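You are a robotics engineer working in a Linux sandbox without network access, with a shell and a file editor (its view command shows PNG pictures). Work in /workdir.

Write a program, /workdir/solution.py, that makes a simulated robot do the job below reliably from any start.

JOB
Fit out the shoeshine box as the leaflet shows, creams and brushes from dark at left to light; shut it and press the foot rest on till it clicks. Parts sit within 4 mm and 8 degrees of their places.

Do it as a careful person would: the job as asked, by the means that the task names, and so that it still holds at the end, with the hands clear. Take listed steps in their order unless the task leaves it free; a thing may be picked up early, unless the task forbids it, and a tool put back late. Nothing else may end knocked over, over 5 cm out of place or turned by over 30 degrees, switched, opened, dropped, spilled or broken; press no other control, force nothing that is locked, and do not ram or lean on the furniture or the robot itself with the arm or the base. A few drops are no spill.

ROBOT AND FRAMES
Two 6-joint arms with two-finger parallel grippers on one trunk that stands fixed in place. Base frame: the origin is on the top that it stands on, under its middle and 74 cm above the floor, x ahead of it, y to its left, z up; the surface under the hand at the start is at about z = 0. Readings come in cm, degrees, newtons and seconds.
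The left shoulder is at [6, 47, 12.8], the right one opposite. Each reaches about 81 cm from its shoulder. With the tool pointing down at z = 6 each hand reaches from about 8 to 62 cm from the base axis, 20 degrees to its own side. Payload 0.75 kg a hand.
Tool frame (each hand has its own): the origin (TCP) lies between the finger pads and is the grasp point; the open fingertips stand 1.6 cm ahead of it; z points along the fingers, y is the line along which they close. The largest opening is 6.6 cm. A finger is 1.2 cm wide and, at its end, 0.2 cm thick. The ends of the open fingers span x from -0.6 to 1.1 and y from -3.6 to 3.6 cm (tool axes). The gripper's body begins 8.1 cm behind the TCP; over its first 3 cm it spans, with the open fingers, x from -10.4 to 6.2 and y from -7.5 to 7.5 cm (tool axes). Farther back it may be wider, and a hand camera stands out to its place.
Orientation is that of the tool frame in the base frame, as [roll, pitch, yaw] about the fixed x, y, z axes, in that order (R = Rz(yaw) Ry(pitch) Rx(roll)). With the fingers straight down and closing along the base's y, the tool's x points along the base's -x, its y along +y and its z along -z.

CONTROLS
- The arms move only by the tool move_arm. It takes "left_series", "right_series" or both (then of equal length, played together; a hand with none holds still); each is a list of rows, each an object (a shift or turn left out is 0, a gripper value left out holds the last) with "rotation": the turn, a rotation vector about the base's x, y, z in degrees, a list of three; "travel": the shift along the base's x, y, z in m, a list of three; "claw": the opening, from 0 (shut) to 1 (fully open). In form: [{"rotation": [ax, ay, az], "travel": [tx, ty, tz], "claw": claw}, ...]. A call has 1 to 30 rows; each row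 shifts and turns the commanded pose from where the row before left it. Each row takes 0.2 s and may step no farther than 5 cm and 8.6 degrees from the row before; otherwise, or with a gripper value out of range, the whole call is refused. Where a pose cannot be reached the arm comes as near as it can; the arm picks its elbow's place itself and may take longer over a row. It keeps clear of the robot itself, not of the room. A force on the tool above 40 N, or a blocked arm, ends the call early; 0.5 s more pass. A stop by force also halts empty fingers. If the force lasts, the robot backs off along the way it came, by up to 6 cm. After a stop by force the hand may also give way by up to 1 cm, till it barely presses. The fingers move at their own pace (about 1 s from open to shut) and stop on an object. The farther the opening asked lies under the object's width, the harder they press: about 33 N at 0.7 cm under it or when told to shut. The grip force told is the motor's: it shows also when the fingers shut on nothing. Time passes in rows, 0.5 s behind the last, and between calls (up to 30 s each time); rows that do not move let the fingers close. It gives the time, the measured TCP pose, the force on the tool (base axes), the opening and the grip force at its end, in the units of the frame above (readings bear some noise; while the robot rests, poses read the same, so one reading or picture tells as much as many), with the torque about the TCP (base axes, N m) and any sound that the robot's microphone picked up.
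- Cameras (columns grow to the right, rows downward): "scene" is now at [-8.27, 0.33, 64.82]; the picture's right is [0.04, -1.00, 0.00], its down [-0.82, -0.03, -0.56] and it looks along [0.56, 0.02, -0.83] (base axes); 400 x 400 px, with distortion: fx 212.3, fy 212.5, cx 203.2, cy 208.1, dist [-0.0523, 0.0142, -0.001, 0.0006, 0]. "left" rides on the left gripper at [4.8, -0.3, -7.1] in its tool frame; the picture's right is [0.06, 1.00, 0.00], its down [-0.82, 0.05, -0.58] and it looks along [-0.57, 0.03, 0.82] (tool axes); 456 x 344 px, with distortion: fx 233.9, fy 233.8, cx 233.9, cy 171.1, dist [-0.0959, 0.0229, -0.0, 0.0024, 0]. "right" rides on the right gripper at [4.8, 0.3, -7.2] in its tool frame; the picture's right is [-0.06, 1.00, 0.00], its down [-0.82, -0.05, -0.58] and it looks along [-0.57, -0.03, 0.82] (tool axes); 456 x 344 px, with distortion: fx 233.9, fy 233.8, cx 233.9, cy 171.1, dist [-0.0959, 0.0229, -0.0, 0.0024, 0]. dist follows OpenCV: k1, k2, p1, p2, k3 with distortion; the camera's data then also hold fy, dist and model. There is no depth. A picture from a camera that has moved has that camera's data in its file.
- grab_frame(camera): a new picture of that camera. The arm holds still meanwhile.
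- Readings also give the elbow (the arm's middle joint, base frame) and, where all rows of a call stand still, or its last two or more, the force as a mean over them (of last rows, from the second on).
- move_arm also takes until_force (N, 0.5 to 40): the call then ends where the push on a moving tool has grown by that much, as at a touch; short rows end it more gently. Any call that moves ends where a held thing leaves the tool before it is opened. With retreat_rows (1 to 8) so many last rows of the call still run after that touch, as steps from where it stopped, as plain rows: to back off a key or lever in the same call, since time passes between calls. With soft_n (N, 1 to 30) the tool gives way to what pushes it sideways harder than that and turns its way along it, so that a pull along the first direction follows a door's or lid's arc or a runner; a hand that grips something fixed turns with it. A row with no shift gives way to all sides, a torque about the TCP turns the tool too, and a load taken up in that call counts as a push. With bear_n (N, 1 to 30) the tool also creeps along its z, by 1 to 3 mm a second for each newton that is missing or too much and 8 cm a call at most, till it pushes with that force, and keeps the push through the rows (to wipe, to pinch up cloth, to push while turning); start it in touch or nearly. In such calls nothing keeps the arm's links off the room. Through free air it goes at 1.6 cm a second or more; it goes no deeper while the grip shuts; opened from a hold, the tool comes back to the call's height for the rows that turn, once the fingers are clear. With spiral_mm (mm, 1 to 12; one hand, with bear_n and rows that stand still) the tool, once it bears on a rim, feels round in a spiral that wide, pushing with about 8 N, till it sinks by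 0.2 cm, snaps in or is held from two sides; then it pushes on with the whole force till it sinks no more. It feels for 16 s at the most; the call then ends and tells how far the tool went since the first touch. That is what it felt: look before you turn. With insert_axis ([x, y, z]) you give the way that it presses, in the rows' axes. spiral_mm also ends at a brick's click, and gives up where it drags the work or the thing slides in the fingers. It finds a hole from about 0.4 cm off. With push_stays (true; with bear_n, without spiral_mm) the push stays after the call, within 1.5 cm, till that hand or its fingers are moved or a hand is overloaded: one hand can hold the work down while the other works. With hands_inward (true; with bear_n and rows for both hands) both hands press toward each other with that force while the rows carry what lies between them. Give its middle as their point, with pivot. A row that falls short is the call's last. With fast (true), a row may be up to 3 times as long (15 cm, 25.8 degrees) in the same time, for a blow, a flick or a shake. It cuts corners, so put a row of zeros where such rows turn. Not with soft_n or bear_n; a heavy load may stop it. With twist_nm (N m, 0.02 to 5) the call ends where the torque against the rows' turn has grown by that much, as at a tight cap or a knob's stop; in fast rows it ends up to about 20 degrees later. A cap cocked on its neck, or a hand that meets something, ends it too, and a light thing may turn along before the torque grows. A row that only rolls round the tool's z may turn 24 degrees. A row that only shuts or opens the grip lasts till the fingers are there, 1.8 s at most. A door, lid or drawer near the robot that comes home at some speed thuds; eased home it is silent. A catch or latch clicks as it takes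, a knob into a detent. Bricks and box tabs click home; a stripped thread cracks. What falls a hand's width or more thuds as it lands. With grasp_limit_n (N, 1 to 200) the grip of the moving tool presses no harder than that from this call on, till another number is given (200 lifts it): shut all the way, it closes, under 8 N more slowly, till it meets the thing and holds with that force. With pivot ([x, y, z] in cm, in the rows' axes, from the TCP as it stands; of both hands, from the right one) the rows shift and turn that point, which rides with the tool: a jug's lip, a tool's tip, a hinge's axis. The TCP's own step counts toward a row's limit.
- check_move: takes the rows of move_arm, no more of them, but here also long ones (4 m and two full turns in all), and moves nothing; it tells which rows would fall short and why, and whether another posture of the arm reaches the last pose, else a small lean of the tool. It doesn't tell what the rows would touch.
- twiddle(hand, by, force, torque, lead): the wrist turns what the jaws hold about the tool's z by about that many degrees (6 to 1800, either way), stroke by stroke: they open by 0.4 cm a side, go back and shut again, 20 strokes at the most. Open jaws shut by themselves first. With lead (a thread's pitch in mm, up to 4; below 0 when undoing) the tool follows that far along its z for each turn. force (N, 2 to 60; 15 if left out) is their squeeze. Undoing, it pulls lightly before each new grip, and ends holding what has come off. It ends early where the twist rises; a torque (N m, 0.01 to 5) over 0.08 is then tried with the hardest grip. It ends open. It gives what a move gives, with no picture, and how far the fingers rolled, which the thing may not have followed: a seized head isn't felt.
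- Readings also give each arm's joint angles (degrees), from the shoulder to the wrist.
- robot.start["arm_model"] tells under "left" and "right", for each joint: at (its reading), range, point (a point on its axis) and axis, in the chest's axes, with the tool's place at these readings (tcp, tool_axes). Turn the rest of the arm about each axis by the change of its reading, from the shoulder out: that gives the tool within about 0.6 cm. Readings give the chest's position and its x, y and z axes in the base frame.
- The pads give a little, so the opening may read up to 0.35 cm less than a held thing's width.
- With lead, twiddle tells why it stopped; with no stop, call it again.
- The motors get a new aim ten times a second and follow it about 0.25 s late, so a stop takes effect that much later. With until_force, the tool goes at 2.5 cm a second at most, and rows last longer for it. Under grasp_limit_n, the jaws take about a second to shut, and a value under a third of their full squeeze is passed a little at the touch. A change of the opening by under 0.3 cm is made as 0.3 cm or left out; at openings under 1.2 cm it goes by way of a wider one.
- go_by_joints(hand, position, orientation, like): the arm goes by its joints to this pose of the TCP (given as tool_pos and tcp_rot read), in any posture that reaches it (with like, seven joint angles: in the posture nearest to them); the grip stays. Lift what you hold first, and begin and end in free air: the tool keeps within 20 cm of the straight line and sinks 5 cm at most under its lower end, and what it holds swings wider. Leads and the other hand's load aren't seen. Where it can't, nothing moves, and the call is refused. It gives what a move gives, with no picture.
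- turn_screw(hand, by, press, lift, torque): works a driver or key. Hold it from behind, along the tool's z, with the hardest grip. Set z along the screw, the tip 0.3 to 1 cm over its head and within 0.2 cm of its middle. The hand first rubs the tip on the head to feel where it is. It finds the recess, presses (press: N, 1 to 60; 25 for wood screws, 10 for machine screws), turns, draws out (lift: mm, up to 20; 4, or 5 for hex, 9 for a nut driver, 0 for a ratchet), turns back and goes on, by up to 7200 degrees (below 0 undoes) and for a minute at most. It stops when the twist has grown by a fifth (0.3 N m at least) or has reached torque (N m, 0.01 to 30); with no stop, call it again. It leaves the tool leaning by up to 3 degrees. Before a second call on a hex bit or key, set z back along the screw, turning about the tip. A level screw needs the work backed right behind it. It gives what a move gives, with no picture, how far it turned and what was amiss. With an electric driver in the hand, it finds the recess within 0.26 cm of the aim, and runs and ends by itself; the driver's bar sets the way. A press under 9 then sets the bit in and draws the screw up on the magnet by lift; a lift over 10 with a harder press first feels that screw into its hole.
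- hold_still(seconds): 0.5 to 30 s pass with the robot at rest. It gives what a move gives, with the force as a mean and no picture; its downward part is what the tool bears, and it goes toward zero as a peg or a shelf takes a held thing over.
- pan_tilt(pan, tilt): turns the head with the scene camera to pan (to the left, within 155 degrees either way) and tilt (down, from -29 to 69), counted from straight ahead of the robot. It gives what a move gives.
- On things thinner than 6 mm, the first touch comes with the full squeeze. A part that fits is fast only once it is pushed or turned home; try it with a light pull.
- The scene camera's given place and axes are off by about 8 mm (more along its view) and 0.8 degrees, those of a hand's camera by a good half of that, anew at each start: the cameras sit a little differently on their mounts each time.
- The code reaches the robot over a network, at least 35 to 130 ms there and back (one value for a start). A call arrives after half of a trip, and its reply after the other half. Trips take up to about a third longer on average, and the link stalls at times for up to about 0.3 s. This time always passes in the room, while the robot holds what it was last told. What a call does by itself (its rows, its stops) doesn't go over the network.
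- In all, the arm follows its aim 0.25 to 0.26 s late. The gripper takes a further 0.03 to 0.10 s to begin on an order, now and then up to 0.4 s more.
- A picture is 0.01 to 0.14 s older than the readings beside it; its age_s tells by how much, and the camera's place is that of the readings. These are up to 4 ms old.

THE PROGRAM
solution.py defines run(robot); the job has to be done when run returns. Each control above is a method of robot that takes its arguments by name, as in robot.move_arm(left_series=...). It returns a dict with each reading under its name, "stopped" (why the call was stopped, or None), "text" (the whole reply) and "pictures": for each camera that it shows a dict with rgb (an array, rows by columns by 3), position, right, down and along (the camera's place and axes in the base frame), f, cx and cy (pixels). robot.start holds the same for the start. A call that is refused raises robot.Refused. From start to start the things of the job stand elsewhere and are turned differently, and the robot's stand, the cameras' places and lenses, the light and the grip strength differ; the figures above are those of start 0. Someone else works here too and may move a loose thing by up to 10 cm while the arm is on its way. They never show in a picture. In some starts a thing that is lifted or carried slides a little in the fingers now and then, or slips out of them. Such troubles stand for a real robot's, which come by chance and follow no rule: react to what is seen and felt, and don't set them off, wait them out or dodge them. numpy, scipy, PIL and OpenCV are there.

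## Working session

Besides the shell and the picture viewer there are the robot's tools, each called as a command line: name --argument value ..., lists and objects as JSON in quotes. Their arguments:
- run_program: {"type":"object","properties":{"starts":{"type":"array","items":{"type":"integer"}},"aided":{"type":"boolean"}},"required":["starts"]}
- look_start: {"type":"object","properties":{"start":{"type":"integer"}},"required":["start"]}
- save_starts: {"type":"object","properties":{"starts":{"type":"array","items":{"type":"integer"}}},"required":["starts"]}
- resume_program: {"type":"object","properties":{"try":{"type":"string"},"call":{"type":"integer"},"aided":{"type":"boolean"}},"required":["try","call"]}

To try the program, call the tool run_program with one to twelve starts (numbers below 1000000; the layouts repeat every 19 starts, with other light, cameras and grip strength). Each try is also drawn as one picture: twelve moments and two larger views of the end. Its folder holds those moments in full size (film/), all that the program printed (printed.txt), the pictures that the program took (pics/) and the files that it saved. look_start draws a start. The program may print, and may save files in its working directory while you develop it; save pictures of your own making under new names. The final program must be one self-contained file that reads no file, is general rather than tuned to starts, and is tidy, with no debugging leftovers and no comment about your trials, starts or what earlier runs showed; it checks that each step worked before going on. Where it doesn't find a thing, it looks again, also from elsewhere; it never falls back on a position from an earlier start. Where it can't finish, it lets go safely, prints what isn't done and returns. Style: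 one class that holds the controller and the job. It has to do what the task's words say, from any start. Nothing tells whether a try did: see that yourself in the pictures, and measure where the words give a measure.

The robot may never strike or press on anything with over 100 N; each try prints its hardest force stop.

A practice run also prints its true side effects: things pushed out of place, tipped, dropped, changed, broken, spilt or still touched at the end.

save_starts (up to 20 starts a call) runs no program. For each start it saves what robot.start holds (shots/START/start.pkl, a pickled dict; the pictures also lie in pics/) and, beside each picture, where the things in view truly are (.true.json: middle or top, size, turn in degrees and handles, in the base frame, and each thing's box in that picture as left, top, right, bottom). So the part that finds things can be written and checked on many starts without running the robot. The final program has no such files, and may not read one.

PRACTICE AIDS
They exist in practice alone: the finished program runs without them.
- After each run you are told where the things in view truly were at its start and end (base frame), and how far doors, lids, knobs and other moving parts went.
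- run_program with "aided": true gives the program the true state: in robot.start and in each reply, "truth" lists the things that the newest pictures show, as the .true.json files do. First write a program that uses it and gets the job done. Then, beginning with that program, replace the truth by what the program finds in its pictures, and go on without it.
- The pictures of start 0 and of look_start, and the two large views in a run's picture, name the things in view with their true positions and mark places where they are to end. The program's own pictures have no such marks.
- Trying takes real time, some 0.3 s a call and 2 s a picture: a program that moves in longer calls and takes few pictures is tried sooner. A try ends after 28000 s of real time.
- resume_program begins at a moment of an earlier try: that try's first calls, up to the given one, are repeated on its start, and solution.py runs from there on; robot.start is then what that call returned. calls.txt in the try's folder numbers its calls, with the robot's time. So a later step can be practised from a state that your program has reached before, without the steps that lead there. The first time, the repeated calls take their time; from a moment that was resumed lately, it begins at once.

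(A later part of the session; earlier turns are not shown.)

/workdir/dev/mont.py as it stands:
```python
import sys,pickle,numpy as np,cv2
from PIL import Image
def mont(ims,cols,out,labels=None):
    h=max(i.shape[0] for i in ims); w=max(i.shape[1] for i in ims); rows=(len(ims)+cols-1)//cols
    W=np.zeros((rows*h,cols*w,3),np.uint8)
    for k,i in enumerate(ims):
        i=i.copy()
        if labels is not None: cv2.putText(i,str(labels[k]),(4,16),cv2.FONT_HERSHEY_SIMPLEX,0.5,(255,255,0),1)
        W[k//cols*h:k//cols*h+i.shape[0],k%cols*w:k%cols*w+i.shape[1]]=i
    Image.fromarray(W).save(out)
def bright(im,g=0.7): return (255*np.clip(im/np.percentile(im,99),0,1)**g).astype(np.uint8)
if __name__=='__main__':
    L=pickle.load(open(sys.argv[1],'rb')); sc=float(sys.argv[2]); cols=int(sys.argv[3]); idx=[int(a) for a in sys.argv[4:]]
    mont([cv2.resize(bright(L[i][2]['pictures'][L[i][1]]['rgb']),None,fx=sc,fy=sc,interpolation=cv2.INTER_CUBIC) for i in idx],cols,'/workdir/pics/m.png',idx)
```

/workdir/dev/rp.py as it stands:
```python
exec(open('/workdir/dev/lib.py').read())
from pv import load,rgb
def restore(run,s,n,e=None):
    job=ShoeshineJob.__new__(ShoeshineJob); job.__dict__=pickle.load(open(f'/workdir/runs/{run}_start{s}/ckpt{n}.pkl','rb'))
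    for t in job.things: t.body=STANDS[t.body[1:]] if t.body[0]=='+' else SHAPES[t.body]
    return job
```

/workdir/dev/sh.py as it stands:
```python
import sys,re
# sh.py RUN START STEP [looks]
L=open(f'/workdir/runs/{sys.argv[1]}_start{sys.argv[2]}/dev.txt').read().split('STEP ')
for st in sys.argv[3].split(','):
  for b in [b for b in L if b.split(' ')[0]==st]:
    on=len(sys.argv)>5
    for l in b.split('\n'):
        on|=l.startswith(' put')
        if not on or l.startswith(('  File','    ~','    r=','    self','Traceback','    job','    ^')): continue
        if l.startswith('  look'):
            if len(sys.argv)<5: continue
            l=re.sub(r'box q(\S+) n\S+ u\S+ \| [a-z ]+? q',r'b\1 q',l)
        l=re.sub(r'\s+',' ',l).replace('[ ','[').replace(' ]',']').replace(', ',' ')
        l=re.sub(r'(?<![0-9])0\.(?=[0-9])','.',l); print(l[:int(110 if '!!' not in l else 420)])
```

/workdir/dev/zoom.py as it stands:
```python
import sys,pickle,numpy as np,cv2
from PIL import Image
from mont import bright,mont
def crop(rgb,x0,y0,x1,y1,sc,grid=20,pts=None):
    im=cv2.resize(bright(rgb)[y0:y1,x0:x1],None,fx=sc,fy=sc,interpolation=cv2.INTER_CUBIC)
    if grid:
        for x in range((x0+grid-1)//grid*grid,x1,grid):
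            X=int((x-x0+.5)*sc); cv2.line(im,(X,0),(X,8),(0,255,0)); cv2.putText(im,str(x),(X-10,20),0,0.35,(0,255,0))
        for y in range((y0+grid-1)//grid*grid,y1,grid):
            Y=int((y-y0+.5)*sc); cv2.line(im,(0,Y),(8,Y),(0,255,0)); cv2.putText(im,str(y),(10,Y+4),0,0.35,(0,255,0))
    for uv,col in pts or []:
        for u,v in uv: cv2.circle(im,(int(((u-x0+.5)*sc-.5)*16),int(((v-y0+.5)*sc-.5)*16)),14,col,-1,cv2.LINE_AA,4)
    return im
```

run_program --starts '[11,12,13,14,15,16]' --aided true

```text
start 11: the program ran to its end; ended at 903 s after 499 calls; force stops 0; side effects: none; picture: runs/017_start11/film.png
truly, at the start (base frame, cm): long divider middle [63.0, -1.0, 2.9], turned 90.0 degrees; short divider middle [39.0, 21.0, 2.9], turned 90.0 degrees; short divider middle [39.0, 26.0, 2.9], turned 90.0 degrees; short divider middle [39.0, 31.0, 2.9], turned 90.0 degrees; black shoe cream middle [49.0, 30.5, 3.5], turned 90.0 degrees; brown shoe cream middle [49.0, 38.5, 3.5], turned 90.0 degrees; white shoe cream middle [49.0, 22.5, 3.5], turned 90.0 degrees; black shine brush middle [63.2, 37.5, 2.6], turned 90.0 degrees; cream shine brush middle [56.0, 37.5, 2.6], turned 90.0 degrees; round dauber middle [56.5, 21.0, 5.5], turned 90.0 degrees; round dauber middle [56.5, 27.0, 5.5], turned 90.0 degrees; shoe horn middle [39.0, 39.0, 6.2], turned 90.0 degrees; shoeshine lid middle [50.5, -29.8, 3.7], turned 180.0 degrees; foot rest middle [63.3, 23.2, 2.3], turned 90.0 degrees; shoeshine box leaflet middle [21.3, 5.2, 13.3], turned 87.0 degrees; shoeshine box middle [47.0, -0.2, 4.6], turned 90.0 degrees
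truly, at the end (base frame, cm): long divider middle [47.0, -0.6, 3.7], turned 90.0 degrees; short divider middle [43.1, 3.5, 3.7], turned 90.0 degrees; short divider middle [43.1, -4.5, 3.7], turned -91.0 degrees; short divider middle [50.8, -0.5, 3.7], turned -89.0 degrees; black shoe cream middle [43.2, -8.5, 4.3], turned -8.0 degrees; brown shoe cream middle [43.2, -0.4, 4.3], turned 58.0 degrees; white shoe cream middle [43.3, 7.5, 4.3], turned 61.0 degrees; black shine brush middle [50.9, -7.1, 3.4], turned -91.0 degrees; cream shine brush middle [56.0, 37.5, 2.6], turned 90.0 degrees; round dauber middle [56.5, 21.0, 5.5], turned 90.0 degrees; round dauber middle [56.5, 27.0, 5.5], turned 90.0 degrees; shoe horn middle [39.0, 39.0, 6.2], turned 90.0 degrees; shoeshine lid middle [50.5, -29.8, 3.7], turned 180.0 degrees; foot rest middle [63.3, 23.1, 2.3], turned 90.0 degrees; yellow t-shirt middle [32.6, -56.4, 3.2], its own corners (two of the hem, then the upper outer ends) [[41.5, -55.6, 0.2], [34.1, -56.9, 0.1], [28.2, -46.6, 0.1], [38.5, -64.0, 0.1]], the middle of its top edge [23.9, -54.1, 0.2], 22% lying open
Setback: the black brush does not sit right
Setback: no way to get the black brush to its place
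Setback: no way to get the black brush to its place
Setback: no way to get the black brush to its place
Setback: no way to get the black brush to its place
Setback: no way to get the black brush to its place
Setback: no way to get the black brush to its place
Setback: no way to get the black brush to its place
Setback: no way to get the black brush to its place
Not in place: black brush, cream brush, lid, foot rest, dauber, dauber, shoe horn

start 12: the program ran to its end; ended at 1148 s after 589 calls; force stops 0; side effects: none; picture: runs/017_start12/film.png
truly, at the start (base frame, cm): long divider middle [63.0, -1.0, 2.9], turned 90.0 degrees; short divider middle [39.0, 21.0, 2.9], turned 90.0 degrees; short divider middle [39.0, 26.0, 2.9], turned 90.0 degrees; short divider middle [39.0, 31.0, 2.9], turned 90.0 degrees; black shoe cream middle [49.0, 30.5, 3.5], turned 90.0 degrees; brown shoe cream middle [49.0, 38.5, 3.5], turned 90.0 degrees; white shoe cream middle [49.0, 22.5, 3.5], turned 90.0 degrees; black shine brush middle [63.2, 37.5, 2.6], turned 90.0 degrees; cream shine brush middle [56.0, 37.5, 2.6], turned 90.0 degrees; round dauber middle [56.5, 21.0, 5.5], turned 90.0 degrees; round dauber middle [56.5, 27.0, 5.5], turned 90.0 degrees; shoe horn middle [39.0, 39.0, 6.2], turned 90.0 degrees; shoeshine lid middle [50.5, -29.8, 3.7], turned 180.0 degrees; foot rest middle [63.3, 23.1, 2.3], turned 90.0 degrees; shoeshine box leaflet middle [19.5, 10.4, 13.3], turned 93.0 degrees; shoeshine box middle [47.0, -0.2, 4.6], turned 90.0 degrees
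truly, at the end (base frame, cm): long divider middle [46.9, -0.4, 3.7], turned 90.0 degrees; short divider middle [43.0, 3.6, 3.7], turned 90.0 degrees; short divider middle [43.0, -4.5, 3.7], turned -90.0 degrees; black shoe cream middle [43.0, -8.7, 4.3], turned -102.0 degrees; brown shoe cream middle [43.1, -0.4, 4.3], turned 68.0 degrees; white shoe cream middle [43.1, 7.7, 4.3], turned 101.0 degrees; black shine brush middle [48.3, 28.4, 2.6], turned -111.0 degrees; cream shine brush middle [56.0, 37.5, 2.6], turned 90.0 degrees; round dauber middle [56.5, 21.0, 5.5], turned 90.0 degrees; round dauber middle [56.5, 27.0, 5.5], turned 90.0 degrees; shoe horn middle [39.0, 39.0, 6.2], turned 90.0 degrees; shoeshine lid middle [50.5, -29.8, 3.7], turned 180.0 degrees; foot rest middle [63.3, 23.1, 2.3], turned 90.0 degrees; yellow t-shirt middle [32.6, -56.4, 3.2], its own corners (two of the hem, then the upper outer ends) [[41.4, -55.6, 0.2], [34.1, -56.9, 0.1], [28.1, -46.6, 0.1], [38.5, -64.0, 0.1]], the middle of its top edge [23.9, -54.1, 0.2], 22% lying open
Setback: not found: short divider
Setback: the left arm cannot move straight there
Setback: no good hold on the black brush
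Setback: no way to get the black brush to its place
Setback: no way to get the black brush to its place
Setback: no way to get the black brush to its place
Setback: no way to get the black brush to its place
Setback: no way to get the black brush to its place
Setback: no way to get the black brush to its place
Setback: no way to get the black brush to its place
Not in place: black brush, cream brush, lid, foot rest, dauber, dauber, shoe horn

start 13: the program ran to its end; ended at 1215 s after 632 calls; force stops 0; side effects: none; picture: runs/017_start13/film.png
truly, at the start (base frame, cm): long divider middle [63.0, -1.0, 2.9], turned 90.0 degrees; short divider middle [39.0, 21.0, 2.9], turned 90.0 degrees; short divider middle [39.0, 26.0, 2.9], turned 90.0 degrees; short divider middle [39.0, 31.0, 2.9], turned 90.0 degrees; black shoe cream middle [49.0, 30.5, 3.5], turned 90.0 degrees; brown shoe cream middle [49.0, 38.5, 3.5], turned 90.0 degrees; white shoe cream middle [49.0, 22.5, 3.5], turned 90.0 degrees; black shine brush middle [63.2, 37.5, 2.6], turned 90.0 degrees; cream shine brush middle [56.0, 37.5, 2.6], turned 90.0 degrees; round dauber middle [56.5, 21.0, 5.5], turned 90.0 degrees; round dauber middle [56.5, 27.0, 5.5], turned 90.0 degrees; shoe horn middle [39.0, 39.0, 6.2], turned 90.0 degrees; shoeshine lid middle [50.5, -29.8, 3.7], turned 180.0 degrees; foot rest middle [63.3, 23.1, 2.3], turned 90.0 degrees; shoeshine box middle [47.0, -0.2, 4.6], turned 90.0 degrees; shoeshine box leaflet middle [18.8, 13.2, 13.3], turned 86.0 degrees
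truly, at the end (base frame, cm): long divider middle [46.7, -2.6, 3.7], turned 91.0 degrees; short divider middle [42.7, 1.4, 3.7], turned -89.0 degrees; short divider middle [42.9, -6.6, 3.7], turned -89.0 degrees; short divider middle [50.6, -2.6, 3.7], turned 91.0 degrees; black shoe cream middle [43.1, -10.7, 4.3], turned 139.0 degrees; brown shoe cream middle [42.8, -2.7, 4.3], turned 60.0 degrees; white shoe cream middle [42.8, 5.5, 4.3], turned 23.0 degrees; black shine brush middle [50.6, -8.5, 3.4], turned -88.0 degrees; cream shine brush middle [56.0, 37.3, 2.6], turned 90.0 degrees; round dauber middle [56.5, 20.8, 5.5], turned 90.0 degrees; round dauber middle [56.5, 26.8, 5.5], turned 90.0 degrees; shoe horn middle [39.0, 38.8, 6.2], turned 90.0 degrees; shoeshine lid middle [50.5, -30.0, 3.7], turned 180.0 degrees; foot rest middle [63.3, 23.0, 2.3], turned 90.0 degrees; yellow t-shirt middle [32.6, -56.4, 3.2], its own corners (two of the hem, then the upper outer ends) [[41.4, -55.6, 0.2], [34.1, -56.9, 0.1], [28.1, -46.6, 0.1], [38.5, -64.0, 0.1]], the middle of its top edge [23.9, -54.1, 0.2], 22% lying open
Setback: the long divider does not go in
Setback: the black brush does not sit right
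Setback: no way to get the black brush to its place
Setback: no way to get the black brush to its place
Setback: no way to get the black brush to its place
Setback: no way to get the black brush to its place
Setback: no way to get the black brush to its place
Setback: no way to get the black brush to its place
Setback: no way to get the black brush to its place
Setback: no way to get the black brush to its place
Not in place: black brush, cream brush, lid, foot rest, dauber, dauber, shoe horn

start 14: the program ran to its end; ended at 1141 s after 606 calls; force stops 0; side effects: none; picture: runs/017_start14/film.png
truly, at the start (base frame, cm): long divider middle [63.0, -1.0, 2.9], turned 90.0 degrees; short divider middle [39.0, 21.0, 2.9], turned 90.0 degrees; short divider middle [39.0, 26.0, 2.9], turned 90.0 degrees; short divider middle [39.0, 31.0, 2.9], turned 90.0 degrees; black shoe cream middle [49.0, 30.5, 3.5], turned 90.0 degrees; brown shoe cream middle [49.0, 38.5, 3.5], turned 90.0 degrees; white shoe cream middle [49.0, 22.5, 3.5], turned 90.0 degrees; black shine brush middle [63.2, 37.5, 2.6], turned 90.0 degrees; cream shine brush middle [56.0, 37.5, 2.6], turned 90.0 degrees; round dauber middle [56.5, 21.0, 5.5], turned 90.0 degrees; round dauber middle [56.5, 27.0, 5.5], turned 90.0 degrees; shoe horn middle [39.0, 39.0, 6.2], turned 90.0 degrees; shoeshine lid middle [50.5, -29.8, 3.7], turned 180.0 degrees; foot rest middle [63.3, 23.1, 2.3], turned 90.0 degrees; shoeshine box leaflet middle [20.3, 1.9, 13.3], turned 86.0 degrees; shoeshine box middle [47.0, -0.2, 4.6], turned 90.0 degrees
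truly, at the end (base frame, cm): long divider middle [46.2, -0.9, 3.7], turned 88.0 degrees; short divider middle [42.5, 3.2, 3.7], turned 87.0 degrees; short divider middle [42.1, -4.8, 3.7], turned -92.0 degrees; short divider middle [50.1, -1.1, 3.7], turned 88.0 degrees; black shoe cream middle [42.1, -8.9, 4.3], turned -171.0 degrees; brown shoe cream middle [42.4, -0.7, 4.3], turned -164.0 degrees; white shoe cream middle [42.7, 7.2, 4.3], turned -48.0 degrees; black shine brush middle [50.1, -7.2, 3.4], turned -93.0 degrees; cream shine brush middle [56.0, 37.5, 2.6], turned 90.0 degrees; round dauber middle [56.5, 21.0, 5.5], turned 90.0 degrees; round dauber middle [56.5, 27.0, 5.5], turned 90.0 degrees; shoe horn middle [39.0, 39.0, 6.2], turned 90.0 degrees; shoeshine lid middle [50.5, -29.8, 3.7], turned 180.0 degrees; foot rest middle [63.3, 23.1, 2.3], turned 90.0 degrees; yellow t-shirt middle [32.6, -56.4, 3.2], its own corners (two of the hem, then the upper outer ends) [[41.4, -55.6, 0.2], [34.1, -56.9, 0.1], [28.1, -46.6, 0.1], [38.5, -64.0, 0.1]], the middle of its top edge [23.9, -54.1, 0.2], 22% lying open
Setback: the short divider does not go in
Setback: the left arm was stopped: stopped in row 18 (left hand): the arm was blocked (upper arm on something outside); the commanded pose is now the measured one
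Setback: no free way for the right arm
Setback: no free way for the left arm
Setback: the black brush does not sit right
Setback: no way to get the black brush to its place
Setback: no way to get the black brush to its place
Setback: no way to get the black brush to its place
Setback: no way to get the black brush to its place
Setback: no way to get the black brush to its place
Setback: no way to get the black brush to its place
Not in place: black brush, cream brush, lid, foot rest, dauber, dauber, shoe horn

start 15: the program ran to its end; ended at 1156 s after 679 calls; force stops 0; side effects: none; picture: runs/017_start15/film.png
truly, at the start (base frame, cm): long divider middle [63.0, -1.0, 2.9], turned 90.0 degrees; short divider middle [39.0, 21.0, 2.9], turned 90.0 degrees; short divider middle [39.0, 26.0, 2.9], turned 90.0 degrees; short divider middle [39.0, 31.0, 2.9], turned 90.0 degrees; black shoe cream middle [49.0, 30.5, 3.5], turned 90.0 degrees; brown shoe cream middle [49.0, 38.5, 3.5], turned 90.0 degrees; white shoe cream middle [49.0, 22.5, 3.5], turned 90.0 degrees; black shine brush middle [63.2, 37.5, 2.6], turned 90.0 degrees; cream shine brush middle [56.0, 37.5, 2.6], turned 90.0 degrees; round dauber middle [56.5, 21.0, 5.5], turned 90.0 degrees; round dauber middle [56.5, 27.0, 5.5], turned 90.0 degrees; shoe horn middle [39.0, 39.0, 6.2], turned 90.0 degrees; shoeshine lid middle [50.5, -29.8, 3.7], turned 180.0 degrees; foot rest middle [63.3, 23.1, 2.3], turned 90.0 degrees; shoeshine box leaflet middle [21.6, -6.9, 13.3], turned 93.0 degrees; shoeshine box middle [47.0, -0.2, 4.6], turned 90.0 degrees
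truly, at the end (base frame, cm): long divider middle [46.9, -0.5, 3.7], turned 90.0 degrees; short divider middle [40.6, 23.4, 2.9], turned -91.0 degrees; short divider middle [43.1, -4.4, 3.7], turned 90.0 degrees; short divider middle [39.0, 31.0, 2.9], turned 90.0 degrees; black shoe cream middle [49.0, 30.5, 3.5], turned 90.0 degrees; brown shoe cream middle [49.0, 38.5, 3.5], turned 90.0 degrees; white shoe cream middle [49.0, 22.5, 3.5], turned 90.0 degrees; black shine brush middle [63.2, 37.5, 2.6], turned 90.0 degrees; cream shine brush middle [56.0, 37.5, 2.6], turned 90.0 degrees; round dauber middle [56.5, 21.0, 5.5], turned 90.0 degrees; round dauber middle [56.5, 27.0, 5.5], turned 90.0 degrees; shoe horn middle [39.0, 39.0, 6.2], turned 90.0 degrees; shoeshine lid middle [50.5, -29.8, 3.7], turned 180.0 degrees; foot rest middle [63.3, 23.1, 2.3], turned 90.0 degrees; yellow t-shirt middle [32.6, -56.4, 3.2], its own corners (two of the hem, then the upper outer ends) [[41.4, -55.6, 0.2], [34.1, -56.9, 0.1], [28.1, -46.6, 0.1], [38.5, -64.0, 0.1]], the middle of its top edge [23.9, -54.1, 0.2], 22% lying open
Setback: the left arm cannot move straight there
Setback: the dauber has been moved
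Setback: not found: dauber
Setback: not found: dauber
Setback: not found: black brush, dauber
Setback: not found: black brush, dauber
Setback: not found: black brush, dauber
Setback: not found: black brush, dauber
Setback: not found: black brush, dauber
Setback: not found: black brush, dauber
Not in place: short divider, short divider, black cream, brown cream, white cream, black brush, cream brush, lid, foot rest, dauber, dauber, shoe horn

start 16: the program ran to its end; ended at 2572 s after 1211 calls; force stops 0; side effects: none; picture: runs/017_start16/film.png
truly, at the start (base frame, cm): long divider middle [63.0, -1.0, 2.9], turned 90.0 degrees; short divider middle [39.0, 21.0, 2.9], turned 90.0 degrees; short divider middle [39.0, 26.0, 2.9], turned 90.0 degrees; short divider middle [39.0, 31.0, 2.9], turned 90.0 degrees; black shoe cream middle [49.0, 30.5, 3.5], turned 90.0 degrees; brown shoe cream middle [49.0, 38.5, 3.5], turned 90.0 degrees; white shoe cream middle [49.0, 22.5, 3.5], turned 90.0 degrees; black shine brush middle [63.2, 37.5, 2.6], turned 90.0 degrees; cream shine brush middle [56.0, 37.5, 2.6], turned 90.0 degrees; round dauber middle [56.5, 21.0, 5.5], turned 90.0 degrees; round dauber middle [56.5, 27.0, 5.5], turned 90.0 degrees; shoe horn middle [39.0, 39.0, 6.2], turned 90.0 degrees; shoeshine lid middle [50.5, -29.8, 3.7], turned 180.0 degrees; foot rest middle [63.3, 23.1, 2.3], turned 90.0 degrees; shoeshine box leaflet middle [20.3, 1.3, 13.3], turned 86.0 degrees; shoeshine box middle [47.0, -0.2, 4.6], turned 90.0 degrees
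truly, at the end (base frame, cm): long divider middle [47.0, -0.5, 3.7], turned 90.0 degrees; short divider middle [43.1, 3.4, 3.7], turned -90.0 degrees; short divider middle [43.2, -4.5, 3.7], turned -90.0 degrees; short divider middle [50.6, -0.6, 7.1], turned 89.0 degrees; black shoe cream middle [49.0, 30.4, 3.5], turned 90.0 degrees; brown shoe cream middle [49.1, 38.4, 3.5], turned 90.0 degrees; white shoe cream middle [49.0, 22.4, 3.5], turned 90.0 degrees; black shine brush middle [63.3, 37.4, 2.6], turned 90.0 degrees; cream shine brush middle [56.1, 37.4, 2.6], turned 90.0 degrees; round dauber middle [56.5, 20.9, 5.5], turned 90.0 degrees; round dauber middle [56.5, 26.9, 5.5], turned 90.0 degrees; shoe horn middle [39.1, 38.9, 6.2], turned 90.0 degrees; shoeshine lid middle [50.5, -29.9, 3.7], turned 180.0 degrees; foot rest middle [63.3, 23.1, 2.3], turned 90.0 degrees; yellow t-shirt middle [32.6, -56.4, 3.2], its own corners (two of the hem, then the upper outer ends) [[41.4, -55.6, 0.2], [34.1, -56.9, 0.1], [28.1, -46.6, 0.1], [38.5, -64.0, 0.1]], the middle of its top edge [23.9, -54.1, 0.2], 22% lying open
Setback: the left arm cannot move straight there
Setback: the short divider is not on its seat
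Setback: not found: short divider
Setback: not found: short divider
Setback: not found: short divider
Setback: not found: short divider
Setback: not found: short divider
Setback: not found: short divider
Setback: not found: short divider
Not in place: short divider, black cream, brown cream, white cream, black brush, cream brush, lid, foot rest, dauber, dauber, shoe horn
```

```bash
cd /workdir; for s in 11 12 13 14 15 16; do echo == $s; grep -E '^STEP|^##|felt|END|!!' runs/017_start$s/dev.txt | cut -c1-110 | awk '/^STEP/{printf "\n%s %s c%s:", $2,$3,$(NF-4); next} /felt/{printf " %s(%s)", $2,$4; next} {printf " [%s]", substr($0,1,60)}' | cut -c1-400; echo; done; python3 dev/sh.py 017 11 7 l | head -40
```

```text
== 11

0 long c28: True(0.56)
1 short c78: True(0.17)
2 short c159: True(0.88)
3 short c199: True(1.76)
4 black c253:
5 brown c326:
6 white c353:
7 black c380: [## Setback: the black brush does not sit right]
7 black c492: [## Setback: no way to get the black brush to its place]
7 black c493: [## Setback: no way to get the black brush to its place]
7 black c494: [## Setback: no way to get the black brush to its place]
7 black c495: [## Setback: no way to get the black brush to its place]
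7 black c496: [## Setback: no way to get the black brush to its place]
7 black c497: [## Setback: no way to get the black brush to its place]
7 black c498: [## Setback: no way to get the black brush to its place]
7 black c499: [## Setback: no way to get the black brush to its place] [## Not in place: black brush, cream brush, lid, foot rest, d] [END 499 892.6 103]

== 12
 [## Setback: not found: short divider]
0 long c77: True(0.52)
1 short c133: True(0.25)
2 short c207: True(0.28)
3 short c246: True(2.02)
4 black c301:
5 brown c382:
6 white c410:
7 black c440: [## Setback: the left arm cannot move straight there]
7 black c448: [## Setback: no good hold on the black brush]
7 black c564: [## Setback: no way to get the black brush to its place]
7 black c568: [## Setback: no way to get the black brush to its place]
7 black c572: [## Setback: no way to get the black brush to its place]
7 black c576: [## Setback: no way to get the black brush to its place]
7 black c580: [## Setback: no way to get the black brush to its place]
7 black c584: [## Setback: no way to get the black brush to its place]
7 black c588: [## Setback: no way to get the black brush to its place] [## Not in place: black brush, cream brush, lid, foot rest, d] [END 589 1148.1 106]

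== 13

0 long c31: False(5.10) False(4.55) False(5.15) False(4.48) [## Setback: the long divider does not go in]
0 long c127: True(0.23)
1 short c151: True(0.65)
2 short c234: True(0.93)
3 short c320: True(1.75)
4 black c368:
5 brown c442:
6 white c516:
7 black c542: [## Setback: the black brush does not sit right]
7 black c625: [## Setback: no way to get the black brush to its place]
7 black c626: [## Setback: no way to get the black brush to its place]
7 black c627: [## Setback: no way to get the black brush to its place]
7 black c628: [## Setback: no way to get the black brush to its place]
7 black c629: [## Setback: no way to get the black brush to its place]
7 black c630: [## Setback: no way to get the black brush to its place]
7 black c631: [## Setback: no way to get the black brush to its place]
7 black c632: [## Setback: no way to get the black brush to its place] [## Not in place: black brush, cream brush, lid, foot rest, d] [END 632 1205.7 93]

== 14

0 long c30: True(0.19)
1 short c82: False(4.00) False(3.81) False(6.64) False(4.75) [## Setback: the short divider does not go in]
1 short c220: True(0.19)
2 short c310: True(0.36)
3 short c346: [  !! 357 move_arm stopped in row 18 (left hand): the arm was] [## Setback: the left arm was stopped: stopped in row 18 (lef] [  !! 358 go_by_joints None hardest press of base, trunk or a] [  !! 359 move_arm None hardest press of base, trunk or arm s] [  !! 361 pan_tilt None hardest press of base, trunk or arm s]
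3 short c362: [  !! 363 move_arm None hardest press of base, trunk or arm s] [  !! 364 move_arm None hardest press of base, trunk or arm s] [  !! 367 move_arm None hardest press of base, trunk or arm s] [  !! 370 move_arm None hardest press of base, trunk or arm s] [  !! 371 move_arm None hardest press of base, trunk or arm s] [  !! 372 move_arm None hardest press of base, trunk or arm s] [  !! 37
4 black c380: [  !! 381 move_arm None hardest press of base, trunk or arm s] [  !! 382 move_arm None hardest press of base, trunk or arm s] [  !! 383 move_arm None hardest press of base, trunk or arm s] [  !! 384 move_arm None hardest press of base, trunk or arm s] [  !! 387 move_arm None hardest press of base, trunk or arm s] [  !! 389 move_arm None hardest press of base, trunk or arm s] [  !! 39
5 brown c451: [  !! 452 move_arm None hardest press of base, trunk or arm s] [  !! 453 move_arm None hardest press of base, trunk or arm s] [  !! 456 move_arm None hardest press of base, trunk or arm s] [  !! 458 move_arm None hardest press of base, trunk or arm s] [  !! 459 move_arm None hardest press of base, trunk or arm s] [  !! 460 move_arm None hardest press of base, trunk or arm s] [  !! 46
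6 white c479: [  !! 480 move_arm None hardest press of base, trunk or arm s] [  !! 481 move_arm None hardest press of base, trunk or arm s] [  !! 482 move_arm None hardest press of base, trunk or arm s] [  !! 483 move_arm None hardest press of base, trunk or arm s] [  !! 486 move_arm None hardest press of base, trunk or arm s] [  !! 488 move_arm None hardest press of base, trunk or arm s] [  !! 48
7 black c508: [  !! 509 move_arm None hardest press of base, trunk or arm s] [  !! 510 move_arm None hardest press of base, trunk or arm s] [  !! 511 move_arm None hardest press of base, trunk or arm s] [  !! 512 move_arm None hardest press of base, trunk or arm s] [  !! 515 move_arm None hardest press of base, trunk or arm s] [  !! 517 move_arm None hardest press of base, trunk or arm s] [  !! 51
7 black c527: [  !! 528 move_arm None hardest press of base, trunk or arm s] [  !! 530 move_arm None hardest press of base, trunk or arm s] [  !! 532 move_arm None hardest press of base, trunk or arm s] [  !! 534 move_arm None hardest press of base, trunk or arm s] [  !! 535 move_arm None hardest press of base, trunk or arm s] [  !! 536 move_arm None hardest press of base, trunk or arm s] [  !! 53
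7 black c547: [  !! 548 move_arm None hardest press of base, trunk or arm s] [  !! 549 move_arm None hardest press of base, trunk or arm s] [  !! 551 move_arm None hardest press of base, trunk or arm s] [  !! 552 move_arm None hardest press of base, trunk or arm s] [  !! 554 move_arm None hardest press of base, trunk or arm s] [  !! 556 move_arm None hardest press of base, trunk or arm s] [  !! 55
7 black c601: [## Setback: no way to get the black brush to its place]
7 black c602: [## Setback: no way to get the black brush to its place]
7 black c603: [## Setback: no way to get the black brush to its place]
7 black c604: [## Setback: no way to get the black brush to its place]
7 black c605: [## Setback: no way to get the black brush to its place]
7 black c606: [## Setback: no way to get the black brush to its place] [## Not in place: black brush, cream brush, lid, foot rest, d] [END 606 1134.3 131]

== 15

0 long c26: True(0.41)
1 short c76: True(1.12) [## Setback: the left arm cannot move straight there]
1 short c111:
2 short c113: [## Setback: the dauber has been moved] [  !! 142 move_arm None the right upper arm leant on somethin] [  !! 145 move_arm None the right upper arm leant on somethin] [## Setback: not found: dauber] [  !! 229 move_arm None the right upper arm leant on somethin] [  !! 232 move_arm None the right upper arm leant on somethin] [## Setback: not found: dauber] [  !! 264 move_arm None the ri

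== 16

0 long c32: True(3.28)
1 short c97: True(0.23)
2 short c172: True(0.10)
3 short c208: [  !! 222 move_arm None the left upper arm leant on something] False(3.73) False(4.14) [  !! 273 move_arm None the left upper arm leant on something] True(4.53) [## Setback: the left arm cannot move straight there]
3 short c293: [## Setback: the short divider is not on its seat] [## Setback: not found: short divider] [## Setback: not found: short divider] [## Setback: not found: short divider] [## Setback: not found: short divider] [## Setback: not found: short divider] [## Setback: not found: short divider] [## Setback: not found: short divider] [## Not in place: short divider, black cream, brown cream, wh]

 put right [0. 0. .71 0. -6. 0.] p[50.8 -7.9 6.3] z[.11 .16 -.98] cam[0. -1. -.2] [40. 47. 50. 3. 73. -50.]
 look 470 left box .49 | q .43 [-.01 -.06 9.11 -4.14 -5.83 -1.42] bad: []
 look 471 right box .49 | q .49 [.01 .47 8.85 -4.87 -5.9 .62] bad: ['black cream']
 glide 472 [-.06 .06 7.58 -.68 -5.51 .01] F [6.4 6.8 .1] 3.9
 glide 473 [-.08 .07 4.75 .31 -6.06 -.17] F [5.2 6.3 .0] 3.9
 look 474 left box .55 | q .00 [-.08 .07 4.75 .31 -6.07 -.17] bad: ['black brush']
 look 475 right box .60 | q .43 [.03 .04 4.77 .2 -6.16 -.39] bad: ['black cream']
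 glide 476 [.09 -.04 2.44 .13 -6.24 .46] F [.5 1.0 .2] 3.9
 look 477 left box .56 | q .45 [.07 -.01 2.39 .15 -6.21 .46] bad: []
 look 478 right box .61 | q .39 [.12 -.04 2.24 .04 -6.1 .27] bad: []
 nudge 479 [.15 -.03 1.05 .17 -6.25 -.07] F [1.8 .2 .8] 3.9
 nudge 480 [.13 -.07 .76 .16 -6.25 -.12] F [1.1 .0 1.7] 3.9
 look 483 left box .58 | q .00 [.13 -.07 0. 0. 0. -.13] bad: ['black brush']
 look 484 right box .63 | q .45 [.22 -.05 1.43 -.81 -.57 -.79] bad: ['black cream']
 look 488 right box .67 | q .41 [.2 -0. 1.51 -.3 -1.07 -1.14] bad: ['black cream']
 look 490 right box .65 | q .39 [.19 .06 1.43 .17 -1.22 -1.36] bad: []
 sits False 3.86 [.19 .06 1.43 .17 -1.22 -1.36]
## Setback: the black brush does not sit right
 at see_home < do_step < work
RECOVER 490
 look 492 scene box .68 | None None bad: []
```

```bash
cd /workdir && cat dev/pv.py dev/c1.py | head -90; ls runs/017_start11 | head -30; ls runs/017_start11/pics | tail -8; grep -h '!!' runs/017_start14/dev.txt | head -3 | cut -c1-420;  grep -h '!!' runs/017_start1[56]/dev.txt | cut -c1-300 | head -8
```

```text
# helpers to pair log entries with pictures
import pickle,glob,os,re,numpy as np
from PIL import Image
def load(run,s):
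    d=f'/workdir/runs/{run}_start{s}'; L=pickle.load(open(d+'/log.pkl','rb'))
    P=sorted(glob.glob(d+'/pics/*.png'),key=lambda p:int(os.path.basename(p).split('_')[0]))
    P=[p for p in P if not os.path.basename(p).startswith('000')]
    assert len(P)>=len(L),(len(P),len(L))
    for e,p in zip(L,P):
        assert p.endswith(e['eye']+'.png'),(p,e['eye']); e['file']=p
    return L
def rgb(e): return np.array(Image.open(e['file']).convert('RGB'))
exec(open('rp.py').read())
ALL={**SHAPES,**{'+'+k:v for k,v in STANDS.items()}}
def entry_cam(e):
    cam=camera({**e['pic'],'rgb':rgb(e)}); return cam
def entry_items(e,without=()):
    W=inv(e['C']); items=[(ALL[b],T) for i,(k,b,T,f) in enumerate(e['things']) if i not in without]
    for n,(q,w,P,F,U,*_) in zip(HANDS,e['arms']):
        g=.06 if n==e['eye'] else .25
        b=[(fingers_shape(round(w,1),g),P),(link_shape(PALM,3*g),P),(link_shape(FOREARM,6*g),F),(link_shape(UPPER_ARM,6*g),U)]
        items+=b[:1] if n==e['eye'] else b
    return [(b,W@T) for b,T in items]
if __name__=='__main__':
  D=[]
  for run,ss in (('014',range(6)),('015',range(1,9))):
    for s in ss:
        L=load(run,s); idx=sorted(set(list(range(5))+list(range(5,len(L),9))))
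        for i in idx:
            e=L[i]; cam=entry_cam(e); items=entry_items(e)
            px=grid((4,4),cam.size-4,2 if e['eye']=='scene' else 4).reshape(-1,2); d=rays(cam,px)
            # per solid id
            best=np.full(len(px),1e3); ident=np.full(len(px),-1); 
            dep,col,nor=cast(items,d)
            for j,(b,T) in enumerate(items[:len(e['things'])]):
                dd,cc,_=cast([(b,T)],d); ident[(dd==dep)&(cc!=UNKNOWN)]=list(ALL).index(e['things'][j][1])
            H=len(np.unique(px[:,1])); key=(col*100+ident).reshape(H,-1).astype(np.float32)
            inner=(cv2.erode(key,np.ones((3,3)))==cv2.dilate(key,np.ones((3,3)))).ravel()&(col!=UNKNOWN)
            D.append(dict(run=run,s=s,i=i,eye=e['eye'],h=hues(cam,px[inner]).astype(np.float32),col=col[inner].astype(np.int8),ident=ident[inner].astype(np.int8),up=(nor[inner]@e['C'][2,:3]).astype(np.float32)))
  pickle.dump(D,open('/tmp/col.pkl','wb')); print(len(D))
calls.txt
ckpt159.pkl
ckpt199.pkl
ckpt253.pkl
ckpt28.pkl
ckpt326.pkl
ckpt353.pkl
ckpt380.pkl
ckpt490.pkl
ckpt492.pkl
ckpt493.pkl
ckpt494.pkl
ckpt495.pkl
ckpt496.pkl
ckpt497.pkl
ckpt498.pkl
ckpt499.pkl
ckpt78.pkl
dev.txt
film
film.png
log.pkl
moves.pkl
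pics
printed.txt
solution.py
546_scene.json
546_scene.png
547_scene.json
547_scene.png
548_scene.json
548_scene.png
549_scene.json
549_scene.png
  !! 357 move_arm stopped in row 18 (left hand): the arm was blocked (upper arm on something outside); the commanded pose is now the measured one the left upper arm leant on something, up to 47 N | hardest press of base, trunk or arm so far: 47 N | stopped in row 18 (left hand): the arm was blocked (upper arm on something outside); the commanded pose is now the measured one [[4.2, -6.1, 0.5], [-1.9, 0.0, -2.8]]
  !! 358 go_by_joints None hardest press of base, trunk or arm so far: 47 N [[-3.5, 6.4, -1.6], [-2.0, -0.4, -1.5]]
  !! 359 move_arm None hardest press of base, trunk or arm so far: 47 N [[3.5, 0.3, 2.0], [-1.9, 0.1, -2.6]]
  !! 142 move_arm None the right upper arm leant on something, up to 14 N [[1.7, 0.1, 1.1], [-0.9, -1.7, 2.0]]
  !! 145 move_arm None the right upper arm leant on something, up to 14 N [[1.3, 0.8, 0.2], [4.4, 2.9, -0.2]]
  !! 229 move_arm None the right upper arm leant on something, up to 21 N [[0.1, 0.7, 1.4], [-4.7, -5.6, 1.5]]
  !! 232 move_arm None the right upper arm leant on something, up to 21 N [[-0.4, 0.1, -0.5], [4.4, 1.9, 0.7]]
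  !! 264 move_arm None the right upper arm leant on something, up to 14 N [[0.4, 0.4, 0.8], [-5.9, -10.0, -0.4]]
  !! 267 move_arm None the right upper arm leant on something, up to 14 N [[-0.9, -0.1, -0.8], [4.3, 3.2, 1.3]]
  !! 222 move_arm None the left upper arm leant on something, up to 10 N [[-5.2, 7.4, -1.4], [0.4, 1.0, -0.6]]
  !! 273 move_arm None the left upper arm leant on something, up to 4 N [[1.6, -2.1, 0.2], [0.2, 0.1, -0.1]]
```

```bash
cd /workdir && cat dev/rp.py dev/lib.py | head -60; grep -E 'found (leaflet|box|board)' runs/017_start1[1-6]/dev.txt; sed -n '/^STEP 3 /,/^RECOVER/p' runs/017_start14/dev.txt | cut -c1-170 | head -24
```

```text
exec(open('/workdir/dev/lib.py').read())
from pv import load,rgb
def restore(run,s,n,e=None):
    job=ShoeshineJob.__new__(ShoeshineJob); job.__dict__=pickle.load(open(f'/workdir/runs/{run}_start{s}/ckpt{n}.pkl','rb'))
    for t in job.things: t.body=STANDS[t.body[1:]] if t.body[0]=='+' else SHAPES[t.body]
    return job
import sys,pickle,json,time,glob,os
_src=''.join(open(f).read() for f in sorted(glob.glob('/workdir/src/[a-y]_*.py')))
open('/workdir/dev/_all.py','w').write(_src)
exec(compile(_src,'/workdir/dev/_all.py','exec'))
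from zoom import crop
from mont import mont
np.set_printoptions(precision=2,suppress=True,linewidth=220)
def start(s): return pickle.load(open(f'/workdir/shots/{s}/start.pkl','rb'))
def truth(s): return json.load(open(f'/workdir/shots/{s}/pics/000_scene.true.json'))['things']
LAYOUT=[('table',0,0,0,0),('board',50.5,3.85,0,0),('box',47,-.5,.9,0),('lid',50.5,-29.8,.9,90),('long divider',63,-1,.9,0),('short divider',39,21,.9,90),('short divider',39,26,.9,90),('short divider',39,31,.9,90),('black cream',49,30.5,.9,0),('brown cream',49,38.5,.9,0),('white cream',49,22.5,.9,0),('black brush',63.2,37.5,.9,0),('cream brush',56,37.5,.9,0),('dauber',56.5,21,.9,0),('dauber',56.5,27,.9,0),('shoe horn',39,39,.9,0),('foot rest',63.3,23.1,.9,0)]
def leaflet(s):
    t=[t for t in truth(s) if 'leaflet' in t['name']][0]; return at(*t['centre'][:2],0,t['yaw']-90)
def layout(s): return [(k,at(*v)) for k,*v in LAYOUT]+[('leaflet',leaflet(s))]
def draw(rgb,fits,box=None,sc=1):
    pts=[]
    for f in fits:
        if f is not None: e=f.edges; pts+=[(e.pixel[e.found>0.4],(0,255,0)),(e.pixel[e.found<=0.4],(255,0,255))]
    return crop(rgb,*(box or (0,0,rgb.shape[1],rgb.shape[0])),sc,0,pts)
runs/017_start11/dev.txt: found board [ 50.9   4.7 179.5] votes 0
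runs/017_start11/dev.txt: found leaflet [21.6  5.4 -3.8] votes 0
runs/017_start11/dev.txt: found box [47.4 -0.7 -0.7] votes 323
runs/017_start12/dev.txt: found board [ 50.4   4.6 179.6] votes 0
runs/017_start12/dev.txt: found leaflet [19.4 10.4  2.6] votes 0
runs/017_start12/dev.txt: found box [46.9 -0.8 -0.6] votes 214
runs/017_start13/dev.txt: found board [50.1  4.6 -0.6] votes 0
runs/017_start13/dev.txt: found leaflet [18.3 13.5 -4.9] votes 0
runs/017_start13/dev.txt: found box [46.5 -0.9 -0.7] votes 239
runs/017_start14/dev.txt: found board [50.4  5.1  0.1] votes 0
runs/017_start14/dev.txt: found leaflet [20.   2.7 -4. ] votes 0
runs/017_start14/dev.txt: found box [46.8 -0.5  0. ] votes 262
runs/017_start15/dev.txt: found board [ 50.6   4.8 179.8] votes 0
runs/017_start15/dev.txt: found leaflet [21.4 -6.9  2.8] votes 0
runs/017_start15/dev.txt: found box [47.  -0.6 -0.3] votes 270
runs/017_start16/dev.txt: found board [50.7  5.6  0.7] votes 0
runs/017_start16/dev.txt: found leaflet [20.4  1.7 -3.3] votes 0
runs/017_start16/dev.txt: found box [47.3  0.1  0.6] votes 318
STEP 3 short divider call 346 clock 658.4 cpu 77
 plan left 1.49 p[39.5 31.1  4.8] z[ 0.64  0.   -0.77] cam[-0.8 -0.  -0.6] [ -38.    1.  138.   73.   24. -102.]
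  look 349 scene box 0.73 | None None bad: []
  look 350 left box 0.67 | q 0.70 [38.63 31.18  0.89 -0.02 -0.06 90.36] bad: []
  look 352 left box None | q 0.70 [38.59 31.19  0.9  -0.04 -0.05 90.26] bad: []
 holds 354 left width 0.49 miss [-0.02  0.01 -0.04 -0.08  0.27 -0.09]
  look 356 left box 0.52 | q 0.75 [38.53 31.17  4.31 -0.55  0.56 90.73] bad: []
 put left [0.  0.  0.1 0.  0.  0. ] p[50.9 -0.9  5.6] z[ 0.65 -0.02 -0.76] cam[-0.8  0.  -0.6] [-56.  54.  46.  37.  60. -67.]
  !! 357 move_arm stopped in row 18 (left hand): the arm was blocked (upper arm on something outside); the commanded pose is now the measured one the left upper arm leant
## Setback: the left arm was stopped: stopped in row 18 (left hand): the arm was blocked (upper arm on something outside); the commanded pose is now the measured one
   at send < drive < travel < carry < line_up < deliver < do_step < work
RECOVER 357
STEP 3 short divider call 362 clock 688.2 cpu 80
 put left [0.  0.  0.1 0.  0.  0. ] p[50.9 -1.   5.5] z[ 0.65 -0.02 -0.76] cam[-0.8  0.  -0.7] [-56.  54.  46.  38.  60. -68.]
  !! 363 move_arm None hardest press of base, trunk or arm so far: 47 N [[1.9, -0.4, 1.0], [-1.4, -0.2, -1.0]]
  !! 364 move_arm None hardest press of base, trunk or arm so far: 47 N [[1.0, -0.2, 1.0], [-7.6, -3.2, 0.2]]
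  look 365 right box 0.58 | q 0.75 [-0.08 -0.58  8.53 -0.66  0.59  0.23] bad: []
  look 366 left box 0.74 | q 0.70 [-0.01 -0.54  8.41 -0.84  0.39  0.29] bad: []
  !! 367 move_arm None hardest press of base, trunk or arm so far: 47 N [[1.9, -4.4, 6.6], [-6.5, -3.0, 0.4]]
    glide 367 [ 0.27 -0.18  6.55 -0.53  0.    0.29] F [1.9, -4.4, 6.6] 0.49
  look 368 right box 0.56 | q 0.58 [ 0.3  -0.16  6.55 -0.29 -0.46  0.52] bad: []
  look 369 left box 0.69 | q 0.78 [ 0.25 -0.15  6.52 -0.43 -0.38  0.4 ] bad: []
  !! 370 move_arm None hardest press of base, trunk or arm so far: 47 N [[-6.1, 5.5, 15.5], [-6.2, -2.1, 0.7]]
    glide 370 [ 0.07 -0.1   6.42 -0.82  0.06  0.54] F [-6.1, 5.5, 15.5] 0.51
```

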